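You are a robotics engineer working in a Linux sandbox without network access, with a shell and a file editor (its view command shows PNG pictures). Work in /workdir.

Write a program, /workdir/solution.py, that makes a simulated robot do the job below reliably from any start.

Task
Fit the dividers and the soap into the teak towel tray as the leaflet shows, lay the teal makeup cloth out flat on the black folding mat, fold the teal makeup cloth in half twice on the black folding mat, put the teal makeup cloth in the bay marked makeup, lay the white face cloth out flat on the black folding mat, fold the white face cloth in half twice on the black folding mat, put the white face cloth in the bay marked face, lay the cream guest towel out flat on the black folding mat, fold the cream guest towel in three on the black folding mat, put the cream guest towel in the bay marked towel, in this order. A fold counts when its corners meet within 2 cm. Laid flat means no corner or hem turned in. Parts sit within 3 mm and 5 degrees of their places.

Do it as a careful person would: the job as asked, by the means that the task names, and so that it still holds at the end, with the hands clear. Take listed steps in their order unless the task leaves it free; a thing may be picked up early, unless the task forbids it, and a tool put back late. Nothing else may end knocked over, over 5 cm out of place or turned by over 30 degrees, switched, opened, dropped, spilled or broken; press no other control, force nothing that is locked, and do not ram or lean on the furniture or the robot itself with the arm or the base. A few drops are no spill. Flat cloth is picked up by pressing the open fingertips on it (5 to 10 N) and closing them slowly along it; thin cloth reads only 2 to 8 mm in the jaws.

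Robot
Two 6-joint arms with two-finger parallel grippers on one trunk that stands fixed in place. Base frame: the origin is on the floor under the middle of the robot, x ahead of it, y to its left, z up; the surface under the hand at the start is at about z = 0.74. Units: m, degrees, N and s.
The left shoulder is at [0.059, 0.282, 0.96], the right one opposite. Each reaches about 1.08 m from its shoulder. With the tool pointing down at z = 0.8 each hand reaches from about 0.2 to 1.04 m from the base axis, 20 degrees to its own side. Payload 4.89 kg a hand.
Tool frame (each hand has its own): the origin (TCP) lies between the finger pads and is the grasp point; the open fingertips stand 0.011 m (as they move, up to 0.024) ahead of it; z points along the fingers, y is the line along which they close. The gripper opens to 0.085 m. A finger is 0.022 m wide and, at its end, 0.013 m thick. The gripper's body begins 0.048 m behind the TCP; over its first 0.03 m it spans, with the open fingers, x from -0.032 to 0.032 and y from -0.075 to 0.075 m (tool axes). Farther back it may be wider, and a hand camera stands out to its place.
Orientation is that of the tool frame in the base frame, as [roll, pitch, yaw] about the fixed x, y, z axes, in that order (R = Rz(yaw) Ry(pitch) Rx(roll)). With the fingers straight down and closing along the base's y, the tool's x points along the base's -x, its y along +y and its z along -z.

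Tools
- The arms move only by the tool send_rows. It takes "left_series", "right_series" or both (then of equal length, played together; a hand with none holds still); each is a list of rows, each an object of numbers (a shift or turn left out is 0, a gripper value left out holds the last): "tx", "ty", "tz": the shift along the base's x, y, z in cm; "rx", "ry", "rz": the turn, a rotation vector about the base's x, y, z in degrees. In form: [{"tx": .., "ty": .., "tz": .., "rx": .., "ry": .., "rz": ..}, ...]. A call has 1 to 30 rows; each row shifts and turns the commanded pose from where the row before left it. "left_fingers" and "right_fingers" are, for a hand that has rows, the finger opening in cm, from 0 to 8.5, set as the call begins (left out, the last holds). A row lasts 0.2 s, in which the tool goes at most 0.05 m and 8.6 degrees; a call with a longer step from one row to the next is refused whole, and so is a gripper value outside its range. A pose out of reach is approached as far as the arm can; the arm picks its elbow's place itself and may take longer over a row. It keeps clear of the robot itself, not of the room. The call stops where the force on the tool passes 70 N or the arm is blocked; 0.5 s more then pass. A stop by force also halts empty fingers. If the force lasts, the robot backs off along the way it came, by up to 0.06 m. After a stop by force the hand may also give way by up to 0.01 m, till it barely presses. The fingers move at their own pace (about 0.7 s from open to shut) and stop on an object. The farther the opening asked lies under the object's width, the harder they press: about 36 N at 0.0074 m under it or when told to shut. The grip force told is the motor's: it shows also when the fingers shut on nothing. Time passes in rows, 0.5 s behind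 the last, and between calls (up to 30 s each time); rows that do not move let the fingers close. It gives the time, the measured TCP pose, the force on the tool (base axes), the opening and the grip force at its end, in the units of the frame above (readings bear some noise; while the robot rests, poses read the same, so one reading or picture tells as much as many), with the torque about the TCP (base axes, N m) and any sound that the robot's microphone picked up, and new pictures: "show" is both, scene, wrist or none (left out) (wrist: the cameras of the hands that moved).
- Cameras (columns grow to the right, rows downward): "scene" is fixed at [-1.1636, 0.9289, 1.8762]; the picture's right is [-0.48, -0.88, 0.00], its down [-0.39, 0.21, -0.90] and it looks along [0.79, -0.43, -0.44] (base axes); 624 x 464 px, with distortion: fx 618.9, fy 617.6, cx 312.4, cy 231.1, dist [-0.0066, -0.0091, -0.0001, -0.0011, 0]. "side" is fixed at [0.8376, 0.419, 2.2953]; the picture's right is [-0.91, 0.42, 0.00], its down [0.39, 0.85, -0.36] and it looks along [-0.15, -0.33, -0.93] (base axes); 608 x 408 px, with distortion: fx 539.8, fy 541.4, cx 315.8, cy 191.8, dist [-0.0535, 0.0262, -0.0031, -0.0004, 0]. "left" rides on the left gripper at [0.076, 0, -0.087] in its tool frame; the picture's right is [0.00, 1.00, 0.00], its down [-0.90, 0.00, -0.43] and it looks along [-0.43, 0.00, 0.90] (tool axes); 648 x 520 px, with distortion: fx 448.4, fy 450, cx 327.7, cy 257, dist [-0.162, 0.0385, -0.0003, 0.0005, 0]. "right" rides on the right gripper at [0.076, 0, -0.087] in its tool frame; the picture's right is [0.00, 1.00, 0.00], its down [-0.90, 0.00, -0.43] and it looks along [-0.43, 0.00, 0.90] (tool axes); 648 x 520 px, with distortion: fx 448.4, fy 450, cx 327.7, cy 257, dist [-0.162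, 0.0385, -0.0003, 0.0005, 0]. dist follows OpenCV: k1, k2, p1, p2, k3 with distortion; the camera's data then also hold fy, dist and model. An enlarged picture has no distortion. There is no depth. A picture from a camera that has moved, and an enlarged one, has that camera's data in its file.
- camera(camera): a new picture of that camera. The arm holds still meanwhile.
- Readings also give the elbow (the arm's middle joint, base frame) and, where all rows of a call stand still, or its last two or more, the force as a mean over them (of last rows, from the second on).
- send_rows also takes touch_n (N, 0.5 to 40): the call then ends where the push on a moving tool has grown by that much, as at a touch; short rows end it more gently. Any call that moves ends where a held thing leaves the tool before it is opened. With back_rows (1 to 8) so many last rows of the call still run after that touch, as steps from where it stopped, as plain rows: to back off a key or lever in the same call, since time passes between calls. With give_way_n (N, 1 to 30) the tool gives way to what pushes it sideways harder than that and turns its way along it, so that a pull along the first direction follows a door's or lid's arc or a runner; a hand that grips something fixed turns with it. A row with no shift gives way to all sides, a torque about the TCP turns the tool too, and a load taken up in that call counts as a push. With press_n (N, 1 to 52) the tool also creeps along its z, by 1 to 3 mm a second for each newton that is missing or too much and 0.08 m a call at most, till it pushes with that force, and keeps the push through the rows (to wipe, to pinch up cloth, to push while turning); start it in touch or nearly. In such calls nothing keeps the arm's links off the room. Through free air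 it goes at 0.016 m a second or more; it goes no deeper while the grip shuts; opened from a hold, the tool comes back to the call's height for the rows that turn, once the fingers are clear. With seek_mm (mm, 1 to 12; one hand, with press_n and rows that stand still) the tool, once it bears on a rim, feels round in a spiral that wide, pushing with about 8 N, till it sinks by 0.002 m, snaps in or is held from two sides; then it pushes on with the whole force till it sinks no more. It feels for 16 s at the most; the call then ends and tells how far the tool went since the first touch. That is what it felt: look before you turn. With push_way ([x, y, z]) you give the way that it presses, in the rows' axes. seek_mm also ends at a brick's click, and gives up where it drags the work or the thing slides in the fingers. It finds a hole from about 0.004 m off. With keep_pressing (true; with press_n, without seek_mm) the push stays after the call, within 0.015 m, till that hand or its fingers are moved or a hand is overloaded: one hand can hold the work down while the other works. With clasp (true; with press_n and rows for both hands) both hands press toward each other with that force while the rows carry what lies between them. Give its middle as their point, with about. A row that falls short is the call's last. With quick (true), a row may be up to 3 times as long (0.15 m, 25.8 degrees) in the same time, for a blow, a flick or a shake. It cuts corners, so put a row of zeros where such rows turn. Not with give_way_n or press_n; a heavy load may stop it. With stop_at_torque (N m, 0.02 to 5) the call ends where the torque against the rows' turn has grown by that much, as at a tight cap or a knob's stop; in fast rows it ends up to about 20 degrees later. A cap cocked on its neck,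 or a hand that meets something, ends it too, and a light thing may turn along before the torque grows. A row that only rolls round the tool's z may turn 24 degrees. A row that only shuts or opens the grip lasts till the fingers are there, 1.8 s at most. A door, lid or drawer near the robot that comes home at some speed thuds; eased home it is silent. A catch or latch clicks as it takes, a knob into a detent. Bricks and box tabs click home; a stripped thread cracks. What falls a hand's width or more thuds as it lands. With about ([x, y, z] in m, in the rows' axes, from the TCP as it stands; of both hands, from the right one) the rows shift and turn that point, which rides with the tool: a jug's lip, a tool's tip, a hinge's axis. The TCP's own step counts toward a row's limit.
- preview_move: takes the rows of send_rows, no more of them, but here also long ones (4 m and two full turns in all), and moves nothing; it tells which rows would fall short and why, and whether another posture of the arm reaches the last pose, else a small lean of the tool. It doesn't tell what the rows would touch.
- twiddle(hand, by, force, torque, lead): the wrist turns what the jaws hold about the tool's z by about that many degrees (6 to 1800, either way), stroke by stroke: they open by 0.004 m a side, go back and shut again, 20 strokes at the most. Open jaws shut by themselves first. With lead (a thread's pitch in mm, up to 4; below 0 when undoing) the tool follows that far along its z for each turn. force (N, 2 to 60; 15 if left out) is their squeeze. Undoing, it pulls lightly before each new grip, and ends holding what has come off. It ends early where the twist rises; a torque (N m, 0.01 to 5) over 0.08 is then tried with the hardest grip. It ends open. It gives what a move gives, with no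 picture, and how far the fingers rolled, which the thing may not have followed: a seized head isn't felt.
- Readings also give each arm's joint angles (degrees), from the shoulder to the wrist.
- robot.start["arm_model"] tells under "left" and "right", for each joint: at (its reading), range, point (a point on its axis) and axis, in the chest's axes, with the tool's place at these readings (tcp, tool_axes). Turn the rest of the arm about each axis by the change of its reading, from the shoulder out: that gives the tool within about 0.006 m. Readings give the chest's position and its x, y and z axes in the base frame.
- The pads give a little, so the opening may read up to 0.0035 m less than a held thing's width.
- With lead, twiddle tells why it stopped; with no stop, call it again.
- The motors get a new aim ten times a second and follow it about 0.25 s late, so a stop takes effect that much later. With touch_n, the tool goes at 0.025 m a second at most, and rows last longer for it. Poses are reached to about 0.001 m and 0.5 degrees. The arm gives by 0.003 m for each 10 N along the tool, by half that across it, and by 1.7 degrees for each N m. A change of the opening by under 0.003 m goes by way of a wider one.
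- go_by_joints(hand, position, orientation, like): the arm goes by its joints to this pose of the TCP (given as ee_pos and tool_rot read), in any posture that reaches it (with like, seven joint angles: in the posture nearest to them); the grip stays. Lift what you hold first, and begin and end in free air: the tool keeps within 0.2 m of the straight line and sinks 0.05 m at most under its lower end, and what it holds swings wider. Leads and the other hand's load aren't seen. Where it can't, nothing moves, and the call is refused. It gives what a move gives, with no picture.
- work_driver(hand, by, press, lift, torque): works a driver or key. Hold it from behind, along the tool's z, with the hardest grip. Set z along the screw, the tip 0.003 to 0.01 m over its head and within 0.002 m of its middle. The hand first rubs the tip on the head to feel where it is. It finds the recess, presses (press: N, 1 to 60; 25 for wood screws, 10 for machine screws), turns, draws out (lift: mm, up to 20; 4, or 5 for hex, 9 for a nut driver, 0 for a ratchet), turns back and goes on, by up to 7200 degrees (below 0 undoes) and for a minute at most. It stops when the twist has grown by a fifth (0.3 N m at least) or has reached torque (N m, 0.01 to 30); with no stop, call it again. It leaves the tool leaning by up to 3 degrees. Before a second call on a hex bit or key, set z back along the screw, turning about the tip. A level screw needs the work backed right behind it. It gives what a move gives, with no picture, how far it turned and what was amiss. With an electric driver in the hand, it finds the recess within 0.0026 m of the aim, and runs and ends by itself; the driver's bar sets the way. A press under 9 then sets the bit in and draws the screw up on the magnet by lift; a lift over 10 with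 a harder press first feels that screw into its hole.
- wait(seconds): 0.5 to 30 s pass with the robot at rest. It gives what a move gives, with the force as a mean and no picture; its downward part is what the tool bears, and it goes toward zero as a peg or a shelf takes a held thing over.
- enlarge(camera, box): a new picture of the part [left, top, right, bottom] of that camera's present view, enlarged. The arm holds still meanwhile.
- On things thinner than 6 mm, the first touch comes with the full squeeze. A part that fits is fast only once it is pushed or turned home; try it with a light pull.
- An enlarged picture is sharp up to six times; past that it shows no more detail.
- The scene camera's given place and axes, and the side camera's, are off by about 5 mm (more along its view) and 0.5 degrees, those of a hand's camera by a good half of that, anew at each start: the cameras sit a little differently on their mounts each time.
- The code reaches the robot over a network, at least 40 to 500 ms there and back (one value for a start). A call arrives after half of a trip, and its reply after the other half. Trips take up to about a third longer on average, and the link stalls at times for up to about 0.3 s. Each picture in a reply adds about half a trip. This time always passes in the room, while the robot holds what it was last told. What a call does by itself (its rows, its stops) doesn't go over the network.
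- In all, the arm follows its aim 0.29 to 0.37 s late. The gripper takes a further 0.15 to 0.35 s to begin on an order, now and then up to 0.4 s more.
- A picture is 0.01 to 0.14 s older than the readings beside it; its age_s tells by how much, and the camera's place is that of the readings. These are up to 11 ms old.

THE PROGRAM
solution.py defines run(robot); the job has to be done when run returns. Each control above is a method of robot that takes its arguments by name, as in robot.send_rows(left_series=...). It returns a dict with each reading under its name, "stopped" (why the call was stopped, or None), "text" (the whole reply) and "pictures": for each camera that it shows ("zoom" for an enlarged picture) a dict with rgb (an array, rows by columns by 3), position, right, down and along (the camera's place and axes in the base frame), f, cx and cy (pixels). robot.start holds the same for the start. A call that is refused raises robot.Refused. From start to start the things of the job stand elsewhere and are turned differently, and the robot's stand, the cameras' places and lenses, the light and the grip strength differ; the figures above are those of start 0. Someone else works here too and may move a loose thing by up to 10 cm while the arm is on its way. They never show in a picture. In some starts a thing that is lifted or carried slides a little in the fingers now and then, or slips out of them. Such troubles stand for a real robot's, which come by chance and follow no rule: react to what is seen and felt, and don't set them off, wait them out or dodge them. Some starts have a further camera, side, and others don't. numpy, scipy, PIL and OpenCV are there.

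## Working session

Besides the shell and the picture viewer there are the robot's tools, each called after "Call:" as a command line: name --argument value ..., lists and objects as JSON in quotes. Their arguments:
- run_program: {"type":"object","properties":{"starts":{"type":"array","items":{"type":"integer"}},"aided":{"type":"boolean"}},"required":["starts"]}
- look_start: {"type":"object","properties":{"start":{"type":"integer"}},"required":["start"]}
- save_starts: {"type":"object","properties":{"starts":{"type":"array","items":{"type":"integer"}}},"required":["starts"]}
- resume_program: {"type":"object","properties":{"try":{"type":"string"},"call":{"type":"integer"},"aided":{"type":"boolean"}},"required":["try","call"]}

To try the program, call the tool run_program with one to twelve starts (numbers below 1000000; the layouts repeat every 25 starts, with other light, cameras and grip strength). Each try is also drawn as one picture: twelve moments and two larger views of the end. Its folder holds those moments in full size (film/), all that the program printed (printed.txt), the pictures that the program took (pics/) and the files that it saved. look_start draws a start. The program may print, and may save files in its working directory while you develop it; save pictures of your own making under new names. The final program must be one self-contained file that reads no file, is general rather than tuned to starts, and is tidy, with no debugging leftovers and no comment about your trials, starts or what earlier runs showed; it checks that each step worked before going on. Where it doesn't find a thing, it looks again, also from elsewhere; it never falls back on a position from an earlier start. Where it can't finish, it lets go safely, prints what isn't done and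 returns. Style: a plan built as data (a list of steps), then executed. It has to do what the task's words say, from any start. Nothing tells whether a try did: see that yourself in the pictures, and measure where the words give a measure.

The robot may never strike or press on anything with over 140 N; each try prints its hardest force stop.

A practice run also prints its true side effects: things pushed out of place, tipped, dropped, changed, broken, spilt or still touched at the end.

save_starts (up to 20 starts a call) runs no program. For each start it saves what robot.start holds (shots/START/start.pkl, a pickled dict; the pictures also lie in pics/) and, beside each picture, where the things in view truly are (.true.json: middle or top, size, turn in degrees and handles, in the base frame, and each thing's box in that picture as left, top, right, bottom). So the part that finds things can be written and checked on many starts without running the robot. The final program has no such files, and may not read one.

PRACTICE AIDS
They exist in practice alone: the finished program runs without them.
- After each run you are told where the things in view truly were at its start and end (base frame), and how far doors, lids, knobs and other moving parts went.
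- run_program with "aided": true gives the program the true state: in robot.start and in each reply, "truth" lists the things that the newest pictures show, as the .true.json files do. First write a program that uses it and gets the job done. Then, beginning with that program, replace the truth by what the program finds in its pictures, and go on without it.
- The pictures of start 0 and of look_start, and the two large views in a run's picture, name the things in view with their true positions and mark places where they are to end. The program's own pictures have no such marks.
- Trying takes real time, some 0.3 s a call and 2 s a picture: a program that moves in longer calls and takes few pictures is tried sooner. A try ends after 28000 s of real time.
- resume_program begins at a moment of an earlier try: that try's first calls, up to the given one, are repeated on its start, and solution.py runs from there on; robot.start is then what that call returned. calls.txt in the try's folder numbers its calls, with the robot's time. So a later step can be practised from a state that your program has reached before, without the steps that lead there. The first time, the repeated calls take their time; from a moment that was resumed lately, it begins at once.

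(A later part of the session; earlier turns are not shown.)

View /workdir/v/a.png

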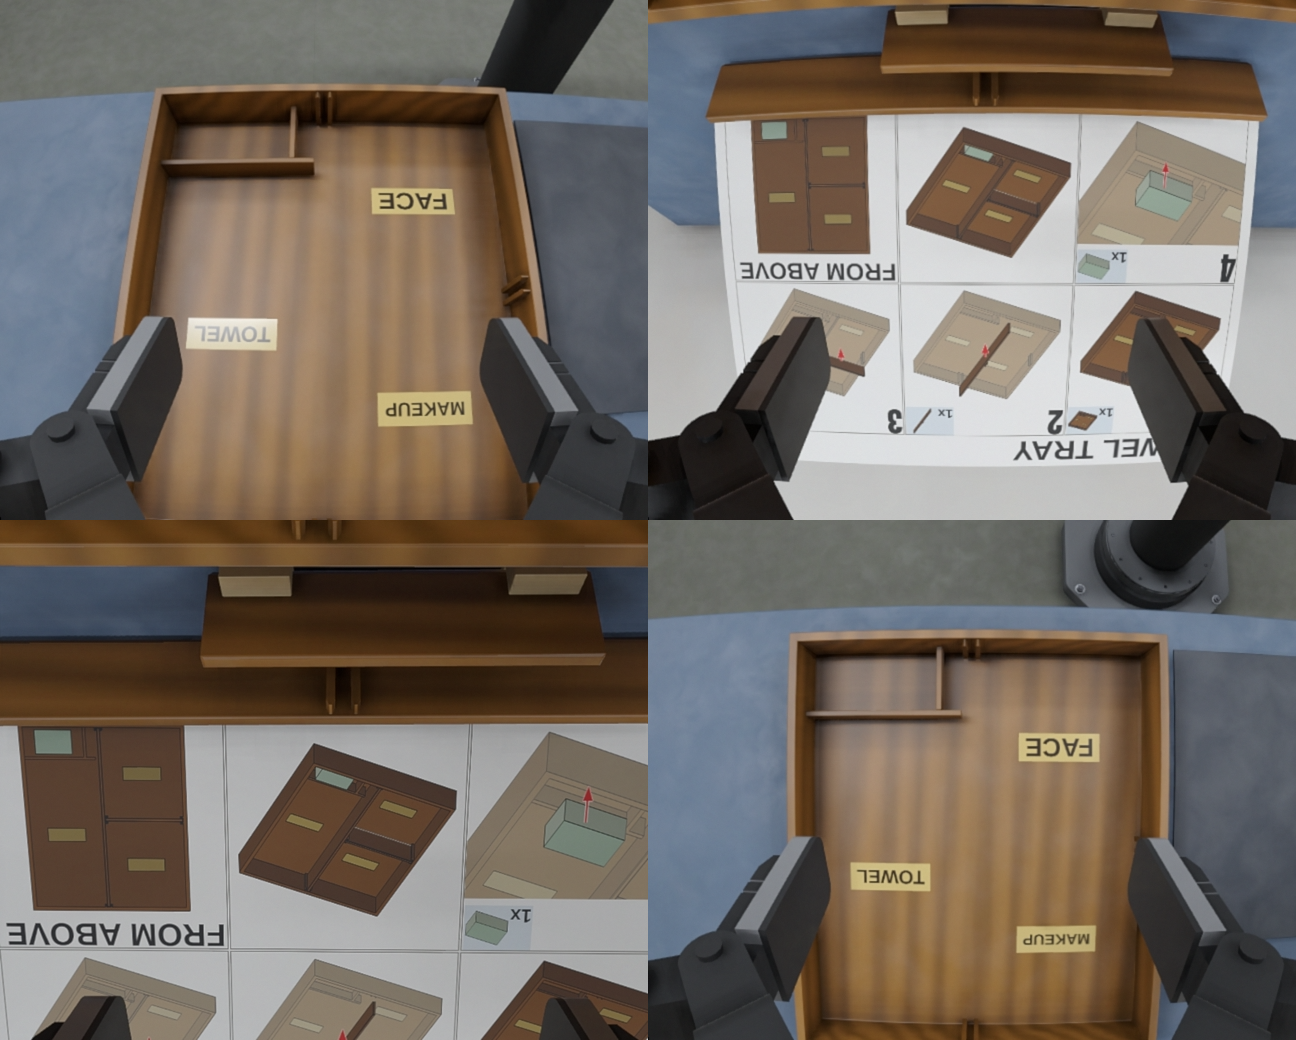

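```bash
cd /workdir; mkdir -p dev; cat > dev/base.py <<'E'
import numpy as np, time, os, json, pickle
from scipy.spatial.transform import Rotation as Rot

def ori(yaw=0.0, pitch=0.0, roll=0.0):
    """fingers down; yaw about z; pitch>0 leans the fingers away from the camera side"""
    return (Rot.from_euler('z',yaw,degrees=True)*Rot.from_euler('y',-pitch,degrees=True)*Rot.from_euler('x',roll,degrees=True)*Rot.from_euler('xyz',[180,0,180],degrees=True))

class Bot:
    def __init__(s, robot):
        s.r=robot; s.last=robot.start; s.n=0; s.t0=time.time()
        s.truth={}
        s.log=open('log.txt','w')
        s.note(robot.start)
        s.cmd={h:(s.pos(h),s.rot(h)) for h in('left','right')}
    def say(s,*a):
        print(*a,file=s.log,flush=True)
    def note(s,r):
        if 'left_ee_pos' in r: s.last=r
        for t in r.get('truth') or []: s.truth[t['name']]=t
        return r
    def pos(s,h): return np.array(s.last[h+'_ee_pos'])
    def rot(s,h): return Rot.from_euler('xyz',s.last[h+'_tool_rot'],degrees=True)
    def call(s,name,**k):
        t=time.time(); r=getattr(s.r,name)(**k); s.n+=1; s.note(r)
        L=s.last
        hs=[h for h in('left','right') if h+'_series' in k or k.get('hand')==h]
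        s.say(s.n,name,f"t={L['time_s']} real={time.time()-t:.1f}",r.get('stopped') or '',*[f"{h[0]} {L[h+'_ee_pos']} {L[h+'_tool_rot']} F{L[h+'_force']} w{L[h+'_grip_width']} g{L[h+'_grasp_force']}" for h in hs])
        return r
    def path(s,left=None,right=None,step=0.04,turn=7.5,lf=None,rf=None,still=0,**k):
        """left/right: list of (pos,rot) waypoints"""
        W={h:w for h,w in(('left',left),('right',right)) if w is not None}
        m=max(len(w) for w in W.values())
        rows={h:[] for h in W}; cur={h:(s.pos(h),s.rot(h)) for h in W}
        for i in range(m):
            d={}
            for h,w in W.items():
                p,R=w[min(i,len(w)-1)]
                p=cur[h][0] if p is None else np.array(p,float); R=cur[h][1] if R is None else R
                d[h]=(p-cur[h][0],(R*cur[h][1].inv()).as_rotvec(degrees=True)); cur[h]=(p,R)
            n=max(1,*[int(np.ceil(max(np.linalg.norm(a)/step,np.linalg.norm(b)/turn))) for a,b in d.values()])
            for h,(a,b) in d.items():
                rows[h]+=[dict(zip(('tx','ty','tz','rx','ry','rz'),map(float,np.r_[a*100/n,b/n])))]*n
        for h in rows: rows[h]+=[{'tx':0.0}]*still
        N=len(next(iter(rows.values())))
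        show=k.pop('show',None)
        for i in range(0,N,30):
            a={h+'_series':rows[h][i:i+30] for h in rows}
            if lf is not None: a['left_fingers']=lf*100
            if rf is not None: a['right_fingers']=rf*100
            if show and i+30>=N: a['show']=show
            r=s.call('send_rows',**a,**k)
            if r.get('stopped'): break
        return r
    def move(s,h,p=None,R=None,f=None,**k):
        return s.path(**{h:[(p,R)],h[0]+'f':f},**k)
    def pic(s,c,tag=None):
        r=s.call('camera',camera=c); p=r['pictures'][c]
        if tag: s.save(tag,p,r)
        return p
    def zoom(s,c,box,tag=None):
        r=s.call('enlarge',camera=c,box=[int(b) for b in box]); p=r['pictures']['zoom']
        if tag: s.save(tag,p,r)
        return p
    def save(s,tag,p,r):
        pickle.dump(dict(p,truth=r.get('truth'),state={k:v for k,v in s.last.items() if k not in('pictures','text','truth')}),open(f'{tag}.pkl','wb'))
    def look(s,h,target,dist,yaw=0,pitch=-25.5):
        R=ori(yaw,pitch); M=R.as_matrix()
        along=M@np.array([-0.4305,0,0.9026]); cam=np.array(target)-along*dist
        s.move(h,cam-M@np.array([0.076,0,-0.087]),R,step=0.049,turn=8.4)
E
cat > solution.py <<'E'
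import sys,os; sys.path.insert(0,'/workdir/dev')
from base import *
def run(robot):
    print(os.getcwd(), os.cpu_count(), os.path.exists('/workdir/dev/base.py'))
    b=Bot(robot); T=b.truth
    for n in ['teal makeup cloth','white face cloth','cream guest towel']:
        b.look('left',T[n]['centre'],0.28); b.pic('left',n.split()[0])
    b.zoom('left',[200,150,450,350])
    c=np.array(T['teak towel tray']['centre'])
    b.look('right',c+[-0.15,-0.04,0],0.2); b.pic('right','t1')
    b.look('right',c+[-0.17,-0.0,0],0.2,pitch=-60); b.pic('right','t2')
    b.zoom('right',[250,190,410,320])
    b.look('right',T['long divider']['centre'],0.25,pitch=0); b.pic('right','d1')
    b.zoom('right',[220,170,440,340])
    b.look('right',T['long divider']['centre'],0.22); b.pic('right','d2')
    b.look('right',T['green bath soap']['centre'],0.2); b.pic('right','s')
    b.look('right',[1.06,-0.47,0.87],0.40,pitch=35); b.pic('right','leaf')
    for box in ([120,100,340,276],[310,100,530,276],[120,230,340,406],[310,230,530,406]): b.zoom('right',box)
    print(time.time()-b.t0)
E
```

```text
(no output)
```

Call:
run_program --starts '[0]' --aided true

```text
start 0: the program ran to its end; ended at 19 s after 25 calls; force stops 0; side effects: none; picture: runs/004_start0/film.png
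truly, at the start (base frame, m): long divider middle [0.901, -0.446, 0.767], turned -89.0 degrees; short divider middle [0.868, -0.424, 0.767], turned -89.0 degrees; green bath soap middle [0.828, -0.15, 0.755], turned 159.0 degrees; teal makeup cloth middle [0.508, 0.282, 0.755]; black folding mat top [0.595, -0.07, 0.743], turned -90.0 degrees; bay marked makeup top [0.729, -0.374, 0.746], turned -90.0 degrees; white face cloth middle [0.751, 0.317, 0.758]; bay marked face top [0.547, -0.374, 0.746], turned -90.0 degrees; cream guest towel middle [0.825, 0.059, 0.76]; bay marked towel top [0.669, -0.532, 0.746], turned -90.0 degrees; teak towel tray middle [0.638, -0.45, 0.766], turned -90.0 degrees; slotted beech block middle [0.885, -0.367, 0.75], turned -89.0 degrees; slotted beech block middle [0.887, -0.482, 0.75], turned -89.0 degrees
truly, at the end (base frame, m): long divider middle [0.901, -0.446, 0.767], turned -89.0 degrees; short divider middle [0.868, -0.424, 0.767], turned -89.0 degrees; green bath soap middle [0.828, -0.15, 0.755], turned 159.0 degrees; teal makeup cloth middle [0.508, 0.282, 0.755]; black folding mat top [0.595, -0.07, 0.743], turned -90.0 degrees; bay marked makeup top [0.729, -0.374, 0.746], turned -90.0 degrees; white face cloth middle [0.751, 0.317, 0.758]; bay marked face top [0.547, -0.374, 0.746], turned -90.0 degrees; cream guest towel middle [0.825, 0.059, 0.76]; bay marked towel top [0.669, -0.532, 0.746], turned -90.0 degrees; slotted beech block middle [0.887, -0.482, 0.75], turned -89.0 degrees; leaflet middle [1.042, -0.444, 0.873], turned -91.0 degrees; slotted beech block middle [0.885, -0.367, 0.75], turned -89.0 degrees; teak towel tray middle [0.638, -0.45, 0.766], turned -90.0 degrees
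/workdir/runs/004_start0 2 True
34.97996258735657
```

```bash
cd /workdir; ls -t runs | head -1; d=runs/$(ls -t runs | head -1); ls $d $d/pics; cat $d/log.txt | cut -c1-150
```

```text
004_start0
runs/004_start0:
calls.txt
cream.pkl
d1.pkl
d2.pkl
film
film.png
leaf.pkl
log.txt
pics
printed.txt
s.pkl
solution.py
t1.pkl
t2.pkl
teal.pkl
white.pkl

runs/004_start0/pics:
000_left.json
000_left.png
000_right.json
000_right.png
000_scene.json
000_scene.png
000_side.json
000_side.png
002_left.json
002_left.png
004_left.json
004_left.png
007_left.json
007_left.png
008_zoom.json
008_zoom.png
010_right.json
010_right.png
012_right.json
012_right.png
013_zoom.json
013_zoom.png
016_right.json
016_right.png
017_zoom.json
017_zoom.png
019_right.json
019_right.png
021_right.json
021_right.png
024_right.json
024_right.png
025_zoom.json
025_zoom.png
026_zoom.json
026_zoom.png
027_zoom.json
027_zoom.png
028_zoom.json
028_zoom.png
1 send_rows t=1.6 real=1.3  l [0.5385, 0.2808, 0.9224] [179.9, -25.5, -179.9] F[0.1, -0.3, 0.4] w0.0851 g0.1
2 camera t=1.6 real=1.6 
3 send_rows t=3.6 real=1.4  l [0.7833, 0.3179, 0.9258] [180.0, -25.6, 180.0] F[-0.4, 0.1, 0.4] w0.0851 g0.1
4 camera t=3.6 real=1.5 
5 send_rows t=5.0 real=1.5  l [0.815, 0.1981, 0.9268] [-179.9, -24.8, 179.9] F[-0.3, -0.4, -0.3] w0.0851 g0.1
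6 camera t=5.0 real=1.8 
7 enlarge t=5.0 real=1.2 
8 send_rows t=7.3 real=1.5  r [0.5177, -0.489, 0.8538] [-180.0, -25.6, -179.8] F[0.0, -0.9, -0.1] w0.0856 g0.1
9 camera t=7.3 real=1.5 
10 send_rows t=9.3 real=1.7  r [0.5464, -0.4495, 0.8222] [-179.7, -59.9, 179.9] F[0.3, 0.2, 0.4] w0.0856 g0.1
11 camera t=9.3 real=1.5 
12 enlarge t=9.3 real=1.1 
13 send_rows t=11.9 real=1.8  r [0.8679, -0.4474, 0.9062] [179.6, -0.4, -179.8] F[0.4, 0.0, -1.3] w0.0856 g0.0
14 camera t=11.9 real=1.7 
15 enlarge t=11.9 real=1.1 
16 send_rows t=13.7 real=1.2  r [0.9042, -0.4469, 0.8898] [-179.8, -13.6, -180.0] F[0.3, -1.2, 0.0] w0.0856 g0.1
17 camera t=13.7 real=1.4 
18 send_rows t=15.5 real=1.5  r [0.8845, -0.3295, 0.8702] [179.8, -18.1, 180.0] F[-0.3, -0.2, 0.2] w0.0856 g0.0
19 camera t=15.5 real=1.5 
20 send_rows t=18.1 real=1.8  r [0.8211, -0.4719, 1.0383] [-180.0, 35.1, -179.9] F[0.1, 0.8, 0.7] w0.0856 g0.0
21 camera t=18.1 real=1.7 
22 enlarge t=18.1 real=1.0 
23 enlarge t=18.1 real=1.0 
24 enlarge t=18.1 real=0.9 
25 enlarge t=18.1 real=1.0 
```

```bash
cd /workdir; cat > tools/mont.py <<'E'
import sys
from PIL import Image, ImageDraw
# usage: mont.py cols scale files...
cols=int(sys.argv[1]); sc=float(sys.argv[2]); fs=sys.argv[3:]
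import pickle
def ld(f):
    if f.endswith('.pkl'): return Image.fromarray(pickle.load(open(f,'rb'))['rgb'])
    return Image.open(f).convert('RGB')
ims=[ld(f) for f in fs]
w=int(max(m.width for m in ims)*sc); h=int(max(m.height for m in ims)*sc)
W=Image.new('RGB',(w*cols,h*((len(ims)+cols-1)//cols)))
for i,(m,f) in enumerate(zip(ims,fs)):
    m=m.resize((int(m.width*sc),int(m.height*sc)),Image.LANCZOS); ImageDraw.Draw(m).text((3,3),f.split('/')[-1][:-4],fill=(255,0,0))
    W.paste(m,(i%cols*w,i//cols*h))
W.save('/workdir/v/a.png')
E
cd runs/004_start0/pics; python3 /workdir/tools/mont.py 2 1 002_left.png 004_left.png 007_left.png 008_zoom.png; cp /workdir/v/a.png /workdir/v/b.png;  python3 /workdir/tools/mont.py 3 0.8 010_right.png 013_zoom.png 016_right.png 017_zoom.png 021_right.png 024_right.png 025_zoom.png 026_zoom.png 028_zoom.png
```

```text
(no output)
```

View /workdir/v/b.png

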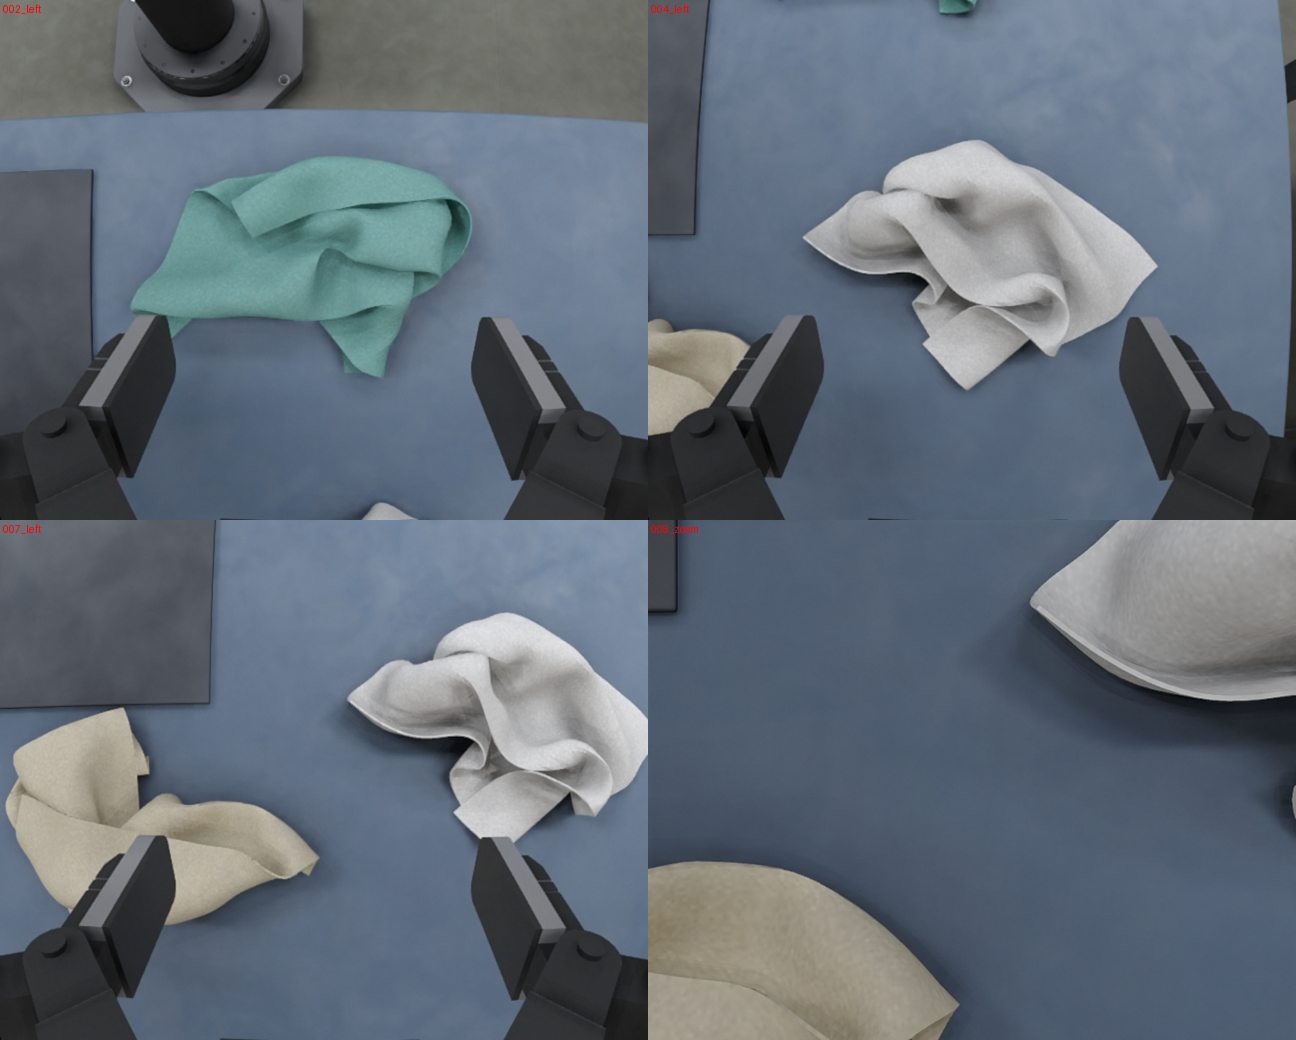

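View /workdir/v/a.png

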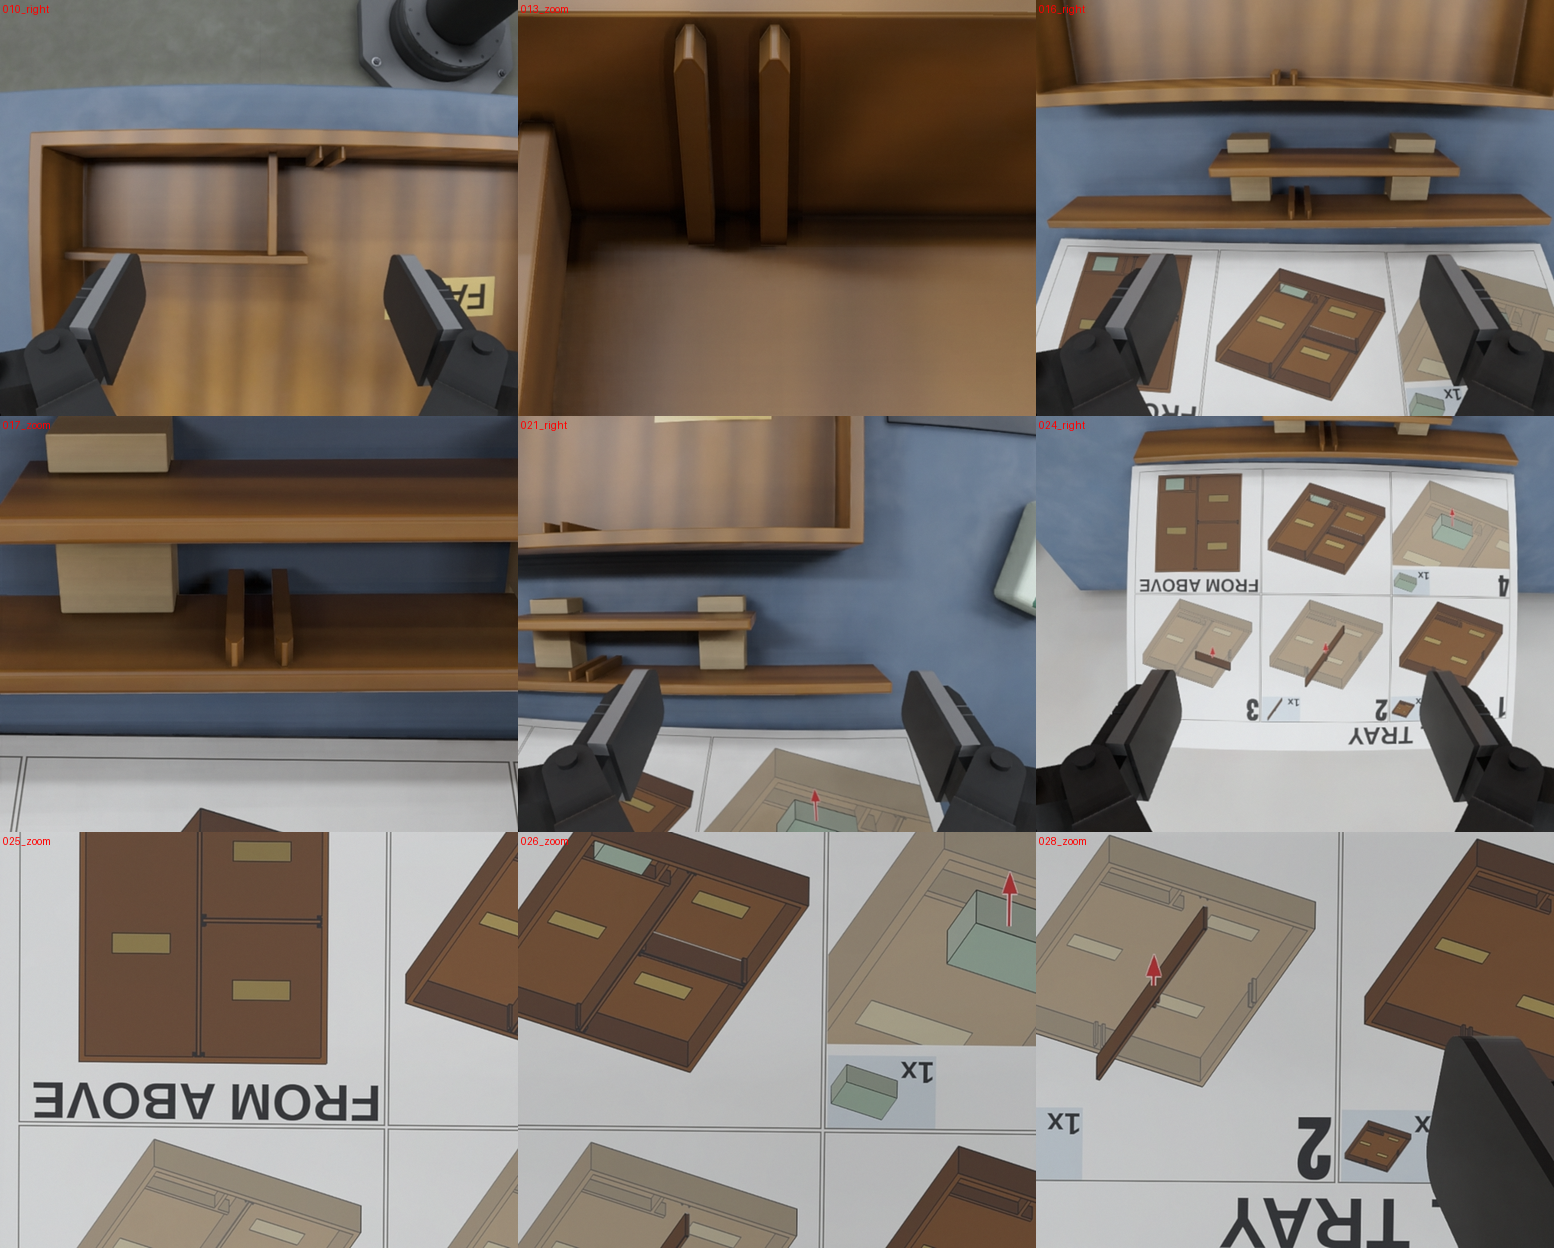

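```bash
cd /workdir; cat >> dev/base.py <<'E'
    def grip(s,h,w,**k):
        return s.call('send_rows',**{h+'_series':[{'tx':0.0}],h+'_fingers':w*100},**k)
    def corners(s,n): return np.array(s.truth[n]['corners'])
    def pinch(s,h,xy,yaw,w=0.04,z=0.743,press=7,pitch=0,roll=0,steps=1):
        R=ori(yaw,pitch,roll)
        s.move(h,[xy[0],xy[1],z+0.09],R,f=w)
        s.move(h,[xy[0],xy[1],z+0.03],R)
        s.move(h,[xy[0],xy[1],z+0.005],R,step=0.004,touch_n=4)
        for i in range(steps):
            r=s.call('send_rows',**{h+'_series':[{'tx':0.0}]*(6 if steps==1 else 2),h+'_fingers':w*100*(1-(i+1)/steps)},press_n=press)
        return r
E
cat > solution.py <<'E'
import sys,os; sys.path.insert(0,'/workdir/dev')
from base import *
def run(robot):
    b=Bot(robot); T=b.truth; n='white face cloth'
    C=b.corners(n); c=C[1]
    d=np.array(T[n]['centre'])[:2]-c[:2]; d/=np.linalg.norm(d)
    r=b.pinch('left',c[:2]+d*0.02,np.degrees(np.arctan2(d[1],d[0]))+90+90,z=0.74)
    b.say(r['text']); b.say(r.get('truth') and b.corners(n).tolist())
    b.pic('left')
    b.move('left',b.pos('left')+[0,0,0.1],show='wrist'); b.say(b.corners(n).tolist())
    b.move('left',b.pos('left')+[0,0,0.3]); b.say(b.corners(n).tolist())
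    b.move('left',[0.6,0.15,1.2],ori(0)); b.say(b.corners(n).tolist())
    b.move('right',[0.6,-0.2,1.05],ori(90,60))
    b.pic('right'); b.say(b.corners(n).tolist())
    for y in (45,90,135):
        b.move('left',None,ori(y));b.pic('right'); b.say(b.corners(n).tolist())
    print(time.time()-b.t0)
E
cat > tools/last.sh <<'E'
#!/bin/bash
ls -d /workdir/runs/* | sort | tail -${1:-1}
E
chmod +x tools/last.sh
```

```text
(no output)
```

Call:
run_program --starts '[0]' --aided true

```text
start 0: the program ran to its end; ended at 30 s after 16 calls; force stops 0; side effects: tw white is still touched; picture: runs/005_start0/film.png
truly, at the start (base frame, m): long divider middle [0.901, -0.446, 0.767], turned -89.0 degrees; short divider middle [0.868, -0.424, 0.767], turned -89.0 degrees; green bath soap middle [0.828, -0.15, 0.755], turned 159.0 degrees; teal makeup cloth middle [0.508, 0.282, 0.755]; black folding mat top [0.595, -0.07, 0.743], turned -90.0 degrees; bay marked makeup top [0.729, -0.374, 0.746], turned -90.0 degrees; white face cloth middle [0.751, 0.317, 0.758]; bay marked face top [0.547, -0.374, 0.746], turned -90.0 degrees; cream guest towel middle [0.825, 0.059, 0.76]; bay marked towel top [0.669, -0.532, 0.746], turned -90.0 degrees; teak towel tray middle [0.638, -0.45, 0.766], turned -90.0 degrees; slotted beech block middle [0.885, -0.367, 0.75], turned -89.0 degrees; slotted beech block middle [0.887, -0.482, 0.75], turned -89.0 degrees
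truly, at the end (base frame, m): long divider middle [0.901, -0.446, 0.767], turned -89.0 degrees; short divider middle [0.868, -0.424, 0.767], turned -89.0 degrees; green bath soap middle [0.828, -0.15, 0.755], turned 159.0 degrees; teal makeup cloth middle [0.508, 0.282, 0.755]; black folding mat top [0.595, -0.07, 0.743], turned -90.0 degrees; bay marked makeup top [0.729, -0.374, 0.746], turned -90.0 degrees; white face cloth middle [0.612, 0.136, 1.043]; bay marked face top [0.547, -0.374, 0.746], turned -90.0 degrees; cream guest towel middle [0.825, 0.059, 0.76]; bay marked towel top [0.669, -0.532, 0.746], turned -90.0 degrees; teak towel tray middle [0.638, -0.45, 0.766], turned -90.0 degrees; slotted beech block middle [0.885, -0.367, 0.75], turned -89.0 degrees
85.17677760124207
```

```bash
cd /workdir; d=$(tools/last.sh); cat $d/log.txt | grep -v '^right_\|^chest\|^left_' | cut -c1-170; cd $d/pics; python3 /workdir/tools/mont.py 3 0.7 $(ls *.png | grep -v ^000)
```

```text
1 send_rows t=3.3 real=3.3  l [0.758, 0.4243, 0.8303] [-179.9, 0.0, -94.0] F[0.1, -0.2, 0.3] w0.0403 g0.2
2 send_rows t=4.4 real=1.3  l [0.7581, 0.4217, 0.7697] [180.0, 0.0, -94.1] F[-0.5, 0.8, -0.4] w0.0403 g0.0
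3 send_rows t=5.8 real=3.6 stopped in row 4 (left hand): the force on the tool changed by as much as was asked; the commanded pose now lies on the row's line, as far alon
4 send_rows t=12.5 real=17.2  l [0.7601, 0.4218, 0.7656] [-179.9, 0.2, -94.2] F[0.7, -0.4, 5.3] w0.0022 g7.4
time_s: 12.5
left joints allow a turn about the tool's z of: [250.0, -100.0]
[[0.843, 0.314, 0.741], [0.758, 0.448, 0.741], [0.684, 0.324, 0.743], [0.737, 0.212, 0.756]]
5 camera t=12.5 real=2.1 
6 send_rows t=13.9 real=5.5  l [0.7581, 0.4215, 0.8623] [-179.9, 0.2, -94.2] F[0.3, -0.4, -0.4] w0.0022 g6.6
[[0.882, 0.343, 0.743], [0.74, 0.433, 0.825], [0.698, 0.323, 0.773], [0.726, 0.218, 0.756]]
7 send_rows t=16.3 real=9.3  l [0.7599, 0.4209, 1.1604] [179.9, 0.1, -94.2] F[0.3, 0.6, -0.6] w0.0022 g6.9
[[0.826, 0.413, 0.953], [0.687, 0.438, 0.957], [0.702, 0.374, 0.913], [0.828, 0.358, 0.935]]
8 send_rows t=19.4 real=9.0  l [0.5979, 0.1492, 1.2012] [-179.9, 0.1, 179.9] F[0.5, -1.0, -0.5] w0.0022 g6.7
[[0.614, 0.208, 0.982], [0.546, 0.191, 0.941], [0.526, 0.077, 0.96], [0.592, 0.073, 0.986]]
9 send_rows t=22.9 real=10.3  r [0.5999, -0.1994, 1.0504] [-179.3, 60.2, -89.6] F[0.8, 0.6, 0.4] w0.0856 g0.0
10 camera t=22.9 real=2.4 
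[[0.611, 0.083, 0.984], [0.611, 0.222, 0.986], [0.547, 0.199, 0.943], [0.556, 0.074, 0.963]]
11 send_rows t=25.2 real=6.1  l [0.6005, 0.1509, 1.2018] [-180.0, -0.2, -134.9] F[-0.1, -0.6, 0.2] w0.0022 g6.6
12 camera t=25.2 real=2.0 
[[0.656, 0.12, 0.984], [0.549, 0.21, 0.988], [0.528, 0.147, 0.943], [0.617, 0.069, 0.955]]
13 send_rows t=27.2 real=4.6  l [0.5996, 0.1503, 1.2013] [179.6, -0.1, -90.0] F[0.3, 1.0, -0.3] w0.0022 g7.1
14 camera t=27.2 real=1.6 
[[0.673, 0.11, 0.954], [0.666, 0.162, 0.978], [0.517, 0.148, 0.986], [0.556, 0.095, 0.94]]
15 send_rows t=29.4 real=5.2  l [0.5993, 0.1501, 1.202] [-179.6, 0.1, -45.2] F[0.5, -0.1, -0.4] w0.002 g5.8
16 camera t=29.4 real=1.6 
[[0.677, 0.17, 0.954], [0.625, 0.207, 0.983], [0.539, 0.095, 0.987], [0.604, 0.078, 0.941]]
```

View /workdir/v/a.png

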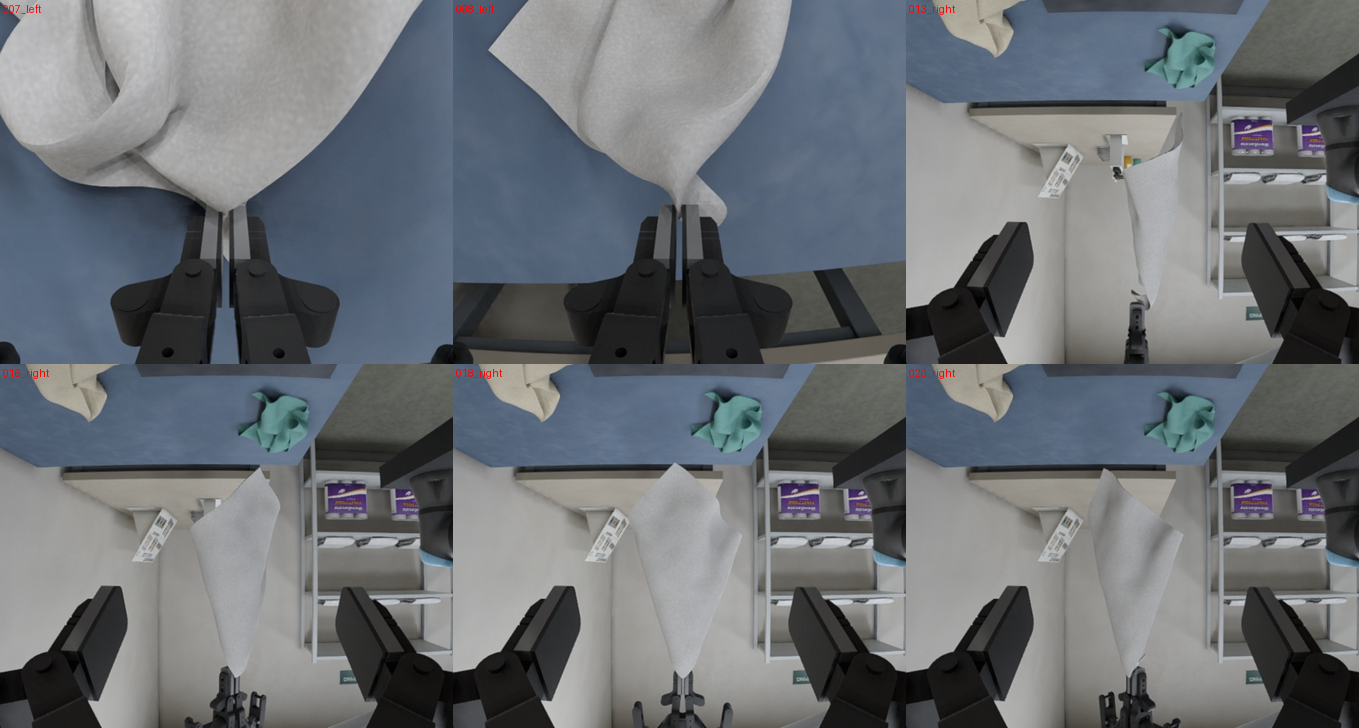

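Call:
run_program --starts '[3,4,5,6,7,8]' --aided true

```text
start 3: the program ran to its end; ended at 53 s after 16 calls; force stops 0; side effects: tw teal is still touched; picture: runs/006_start3/film.png
truly, at the start (base frame, m): long divider middle [0.898, -0.253, 0.767], turned -85.0 degrees; short divider middle [0.864, -0.234, 0.767], turned -85.0 degrees; green bath soap middle [0.834, -0.032, 0.755], turned 99.0 degrees; teal makeup cloth middle [0.535, 0.361, 0.762]; black folding mat top [0.595, 0.03, 0.743], turned -90.0 degrees; bay marked makeup top [0.729, -0.274, 0.746], turned -90.0 degrees; white face cloth middle [0.764, 0.385, 0.759]; bay marked face top [0.547, -0.274, 0.746], turned -90.0 degrees; cream guest towel middle [0.896, 0.097, 0.763]; bay marked towel top [0.669, -0.432, 0.746], turned -90.0 degrees
truly, at the end (base frame, m): long divider middle [0.898, -0.253, 0.767], turned -85.0 degrees; short divider middle [0.864, -0.234, 0.767], turned -85.0 degrees; green bath soap middle [0.834, -0.032, 0.755], turned 99.0 degrees; teal makeup cloth middle [0.589, 0.195, 1.017]; black folding mat top [0.595, 0.03, 0.743], turned -90.0 degrees; bay marked makeup top [0.729, -0.274, 0.746], turned -90.0 degrees; white face cloth middle [0.764, 0.385, 0.759]; bay marked face top [0.547, -0.274, 0.746], turned -90.0 degrees; cream guest towel middle [0.896, 0.097, 0.763]; bay marked towel top [0.669, -0.432, 0.746], turned -90.0 degrees

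start 4: the program ran to its end; ended at 57 s after 16 calls; force stops 0; side effects: none; picture: runs/006_start4/film.png
truly, at the start (base frame, m): long divider middle [0.959, -0.332, 0.767], turned -95.0 degrees; short divider middle [0.928, -0.307, 0.767], turned -95.0 degrees; green bath soap middle [0.916, -0.094, 0.755], turned -21.0 degrees; teal makeup cloth middle [0.65, 0.279, 0.76]; black folding mat top [0.645, -0.07, 0.743], turned -90.0 degrees; bay marked makeup top [0.779, -0.374, 0.746], turned -90.0 degrees; white face cloth middle [0.827, 0.335, 0.757]; bay marked face top [0.597, -0.374, 0.746], turned -90.0 degrees; cream guest towel middle [0.924, 0.012, 0.763]; bay marked towel top [0.719, -0.532, 0.746], turned -90.0 degrees
truly, at the end (base frame, m): long divider middle [0.959, -0.332, 0.767], turned -95.0 degrees; short divider middle [0.928, -0.307, 0.767], turned -95.0 degrees; green bath soap middle [0.916, -0.094, 0.755], turned -21.0 degrees; teal makeup cloth middle [0.651, 0.279, 0.758]; black folding mat top [0.645, -0.07, 0.743], turned -90.0 degrees; bay marked makeup top [0.779, -0.374, 0.746], turned -90.0 degrees; white face cloth middle [0.682, 0.146, 0.756]; bay marked face top [0.597, -0.374, 0.746], turned -90.0 degrees; cream guest towel middle [0.924, 0.012, 0.763]; bay marked towel top [0.719, -0.532, 0.746], turned -90.0 degrees; teak towel tray middle [0.688, -0.45, 0.766], turned -90.0 degrees; slotted beech block middle [0.951, -0.251, 0.75], turned -95.0 degrees; slotted beech block middle [0.941, -0.366, 0.75], turned -95.0 degrees

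start 5: the program ran to its end; ended at 42 s after 16 calls; force stops 0; side effects: tw towel is still touched; picture: runs/006_start5/film.png
truly, at the start (base frame, m): long divider middle [0.942, -0.426, 0.767], turned -87.0 degrees; short divider middle [0.908, -0.405, 0.767], turned -87.0 degrees; green bath soap middle [0.941, -0.179, 0.755], turned -55.0 degrees; teal makeup cloth middle [0.57, 0.258, 0.759]; black folding mat top [0.645, -0.07, 0.743], turned -90.0 degrees; bay marked makeup top [0.779, -0.374, 0.746], turned -90.0 degrees; white face cloth middle [0.771, 0.346, 0.758]; bay marked face top [0.597, -0.374, 0.746], turned -90.0 degrees; cream guest towel middle [0.962, 0.061, 0.762]; bay marked towel top [0.719, -0.532, 0.746], turned -90.0 degrees; teak towel tray middle [0.688, -0.45, 0.766], turned -90.0 degrees
truly, at the end (base frame, m): long divider middle [0.942, -0.426, 0.767], turned -87.0 degrees; short divider middle [0.908, -0.405, 0.767], turned -87.0 degrees; green bath soap middle [0.941, -0.179, 0.755], turned -55.0 degrees; teal makeup cloth middle [0.57, 0.258, 0.759]; black folding mat top [0.645, -0.07, 0.743], turned -90.0 degrees; bay marked makeup top [0.779, -0.374, 0.746], turned -90.0 degrees; white face cloth middle [0.771, 0.346, 0.758]; bay marked face top [0.597, -0.374, 0.746], turned -90.0 degrees; cream guest towel middle [0.665, -0.165, 0.757]; bay marked towel top [0.719, -0.532, 0.746], turned -90.0 degrees; teak towel tray middle [0.688, -0.45, 0.766], turned -90.0 degrees; slotted beech block middle [0.922, -0.347, 0.75], turned -87.0 degrees; slotted beech block middle [0.929, -0.462, 0.75], turned -87.0 degrees

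start 6: the program ran to its end; ended at 51 s after 16 calls; force stops 0; side effects: tw teal is still touched; picture: runs/006_start6/film.png
truly, at the start (base frame, m): long divider middle [0.944, -0.377, 0.767], turned -94.0 degrees; short divider middle [0.913, -0.352, 0.767], turned -94.0 degrees; green bath soap middle [0.877, -0.075, 0.755], turned -100.0 degrees; teal makeup cloth middle [0.617, 0.408, 0.761]; black folding mat top [0.645, 0.03, 0.743], turned -90.0 degrees; bay marked makeup top [0.779, -0.274, 0.746], turned -90.0 degrees; white face cloth middle [0.805, 0.369, 0.759]; bay marked face top [0.597, -0.274, 0.746], turned -90.0 degrees; cream guest towel middle [0.955, 0.13, 0.76]; bay marked towel top [0.719, -0.432, 0.746], turned -90.0 degrees; teak towel tray middle [0.688, -0.35, 0.766], turned -90.0 degrees
truly, at the end (base frame, m): long divider middle [0.944, -0.377, 0.767], turned -94.0 degrees; short divider middle [0.913, -0.352, 0.767], turned -94.0 degrees; green bath soap middle [0.877, -0.075, 0.755], turned -100.0 degrees; teal makeup cloth middle [0.644, 0.14, 0.998]; black folding mat top [0.645, 0.03, 0.743], turned -90.0 degrees; bay marked makeup top [0.779, -0.274, 0.746], turned -90.0 degrees; white face cloth middle [0.805, 0.369, 0.759]; bay marked face top [0.597, -0.274, 0.746], turned -90.0 degrees; cream guest towel middle [0.955, 0.13, 0.76]; bay marked towel top [0.719, -0.432, 0.746], turned -90.0 degrees

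start 7: the program ran to its end; ended at 62 s after 16 calls; force stops 0; side effects: none; picture: runs/006_start7/film.png
truly, at the start (base frame, m): long divider middle [0.872, -0.356, 0.767], turned -84.0 degrees; short divider middle [0.837, -0.337, 0.767], turned -84.0 degrees; green bath soap middle [0.826, -0.032, 0.755], turned 64.0 degrees; teal makeup cloth middle [0.482, 0.301, 0.762]; black folding mat top [0.545, -0.02, 0.743], turned -90.0 degrees; bay marked makeup top [0.679, -0.324, 0.746], turned -90.0 degrees; white face cloth middle [0.743, 0.357, 0.757]; bay marked face top [0.497, -0.324, 0.746], turned -90.0 degrees; cream guest towel middle [0.834, 0.099, 0.758]; bay marked towel top [0.619, -0.482, 0.746], turned -90.0 degrees; teak towel tray middle [0.588, -0.4, 0.766], turned -90.0 degrees; slotted beech block middle [0.849, -0.278, 0.75], turned -84.0 degrees; slotted beech block middle [0.861, -0.392, 0.75], turned -84.0 degrees; leaflet middle [1.02, -0.419, 0.873], turned -90.0 degrees
truly, at the end (base frame, m): long divider middle [0.872, -0.356, 0.767], turned -84.0 degrees; short divider middle [0.837, -0.337, 0.767], turned -84.0 degrees; green bath soap middle [0.826, -0.032, 0.755], turned 64.0 degrees; teal makeup cloth middle [0.482, 0.301, 0.762]; black folding mat top [0.545, -0.02, 0.743], turned -90.0 degrees; bay marked makeup top [0.679, -0.324, 0.746], turned -90.0 degrees; white face cloth middle [0.531, 0.063, 0.75]; bay marked face top [0.497, -0.324, 0.746], turned -90.0 degrees; cream guest towel middle [0.834, 0.099, 0.758]; bay marked towel top [0.619, -0.482, 0.746], turned -90.0 degrees; teak towel tray middle [0.588, -0.4, 0.766], turned -90.0 degrees; slotted beech block middle [0.849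, -0.278, 0.75], turned -84.0 degrees; slotted beech block middle [0.861, -0.392, 0.75], turned -84.0 degrees

start 8: the program ran to its end; ended at 47 s after 16 calls; force stops 0; side effects: tw towel is still touched; picture: runs/006_start8/film.png
truly, at the start (base frame, m): long divider middle [0.9, -0.46, 0.767], turned -95.0 degrees; short divider middle [0.869, -0.435, 0.767], turned -95.0 degrees; green bath soap middle [0.809, -0.155, 0.755], turned -113.0 degrees; teal makeup cloth middle [0.607, 0.222, 0.759]; black folding mat top [0.595, -0.07, 0.743], turned -90.0 degrees; bay marked makeup top [0.729, -0.374, 0.746], turned -90.0 degrees; white face cloth middle [0.788, 0.325, 0.758]; bay marked face top [0.547, -0.374, 0.746], turned -90.0 degrees; cream guest towel middle [0.853, 0.076, 0.761]; bay marked towel top [0.669, -0.532, 0.746], turned -90.0 degrees
truly, at the end (base frame, m): long divider middle [0.9, -0.46, 0.767], turned -95.0 degrees; short divider middle [0.869, -0.435, 0.767], turned -95.0 degrees; green bath soap middle [0.809, -0.155, 0.755], turned -113.0 degrees; teal makeup cloth middle [0.607, 0.222, 0.759]; black folding mat top [0.595, -0.07, 0.743], turned -90.0 degrees; bay marked makeup top [0.729, -0.374, 0.746], turned -90.0 degrees; white face cloth middle [0.788, 0.325, 0.758]; bay marked face top [0.547, -0.374, 0.746], turned -90.0 degrees; cream guest towel middle [0.6, -0.167, 0.755]; bay marked towel top [0.669, -0.532, 0.746], turned -90.0 degrees; teak towel tray middle [0.638, -0.45, 0.766], turned -90.0 degrees; slotted beech block middle [0.892, -0.379, 0.75], turned -95.0 degrees; slotted beech block middle [0.882, -0.494, 0.75], turned -95.0 degrees
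```

```bash
cd /workdir; cat v/load.txt | tail -3; for d in $(tools/last.sh 6); do echo $d; grep -v 'send_rows' $d/log.txt| cut -c1-150; tail -3 $d/log.txt | head -1 | cut -c1-40; done; python3 /workdir/tools/mont.py 6 0.5 $(for d in $(tools/last.sh 6); do ls $d/pics/*.png | grep -v /000; done)
```

```text
0.06 0.06 0.02 2/132 1372
0.04 0.06 0.02 2/126 1380
0.03 0.06 0.02 1/121 1391
/workdir/runs/006_start3
Mon Dec 21 11:02:32 2026
[[0.605, 0.272, 0.753], [0.59, 0.283, 0.764], [0.531, 0.04, 0.755], [0.625, -0.027, 0.746]]
[[0.654, -0.021, 0.963], [0.618, 0.04, 0.941], [0.524, 0.005, 0.873], [0.548, -0.043, 0.885]] [0.589, 0.006, 1.004]
[[0.666, 0.185, 0.976], [0.618, 0.237, 0.955], [0.532, 0.188, 0.884], [0.559, 0.141, 0.897]]
Mon Dec 21 11:04:33 2026
16 send_rows t=52.9 real=8.3  l [0.533, 
/workdir/runs/006_start4
Mon Dec 21 11:02:34 2026
[[0.764, 0.066, 0.756], [0.67, 0.273, 0.883], [0.598, 0.084, 0.756], [0.694, -0.012, 0.746]]
[[0.763, 0.067, 0.755], [0.681, 0.317, 0.77], [0.672, 0.307, 0.775], [0.697, -0.015, 0.745]] [0.682, 0.146, 0.756]
[[0.763, 0.067, 0.755], [0.681, 0.317, 0.77], [0.672, 0.307, 0.775], [0.697, -0.015, 0.745]]
Mon Dec 21 11:04:11 2026
16 send_rows t=57.0 real=5.3  l [0.5949,
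/workdir/runs/006_start5
Mon Dec 21 11:03:39 2026
[[0.912, 0.133, 0.811], [0.875, 0.208, 1.027], [0.83, 0.161, 0.875], [0.864, 0.099, 0.788]]
[[0.694, -0.036, 1.017], [0.666, -0.029, 0.994], [0.585, -0.169, 0.993], [0.652, -0.172, 1.077]] [0.647, -0.106, 1.06]
[[0.754, -0.039, 0.763], [0.668, -0.052, 0.78], [0.602, -0.266, 0.768], [0.647, -0.278, 0.768]]
Mon Dec 21 11:05:26 2026
16 send_rows t=42.2 real=12.1  l [0.5955
/workdir/runs/006_start6
Mon Dec 21 11:02:36 2026
[[0.642, 0.28, 0.753], [0.642, 0.28, 0.753], [0.573, 0.043, 0.755], [0.695, -0.02, 0.744]]
[[0.705, -0.008, 0.969], [0.662, 0.039, 0.931], [0.575, 0.004, 0.877], [0.626, -0.044, 0.933]] [0.643, 0.006, 0.994]
[[0.707, 0.134, 0.973], [0.618, 0.175, 0.92], [0.572, 0.133, 0.883], [0.633, 0.085, 0.939]]
Mon Dec 21 11:04:32 2026
16 send_rows t=50.3 real=9.9  l [0.5847,
/workdir/runs/006_start7
Mon Dec 21 11:03:34 2026
[[0.585, 0.156, 0.755], [0.541, 0.218, 0.743], [0.442, -0.032, 0.753], [0.487, -0.092, 0.744]]
[[0.584, 0.153, 0.759], [0.529, 0.224, 0.748], [0.444, -0.035, 0.75], [0.483, -0.096, 0.744]] [0.531, 0.063, 0.75]
[[0.584, 0.153, 0.759], [0.529, 0.224, 0.748], [0.444, -0.035, 0.75], [0.483, -0.096, 0.744]]
Mon Dec 21 11:05:20 2026
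16 send_rows t=61.9 real=5.1  l [0.4941,
/workdir/runs/006_start8
Mon Dec 21 11:02:35 2026
[[0.853, 0.077, 0.802], [0.791, 0.137, 0.747], [0.707, 0.078, 0.809], [0.755, 0.0, 0.851]]
[[0.639, -0.138, 1.08], [0.684, -0.038, 1.002], [0.548, -0.055, 1.036], [0.581, -0.134, 1.128]] [0.606, -0.087, 1.088]
[[0.665, -0.053, 0.758], [0.541, -0.029, 0.749], [0.58, -0.251, 0.754], [0.609, -0.262, 0.752]]
Mon Dec 21 11:04:46 2026
16 send_rows t=46.8 real=15.7  l [0.5456
```

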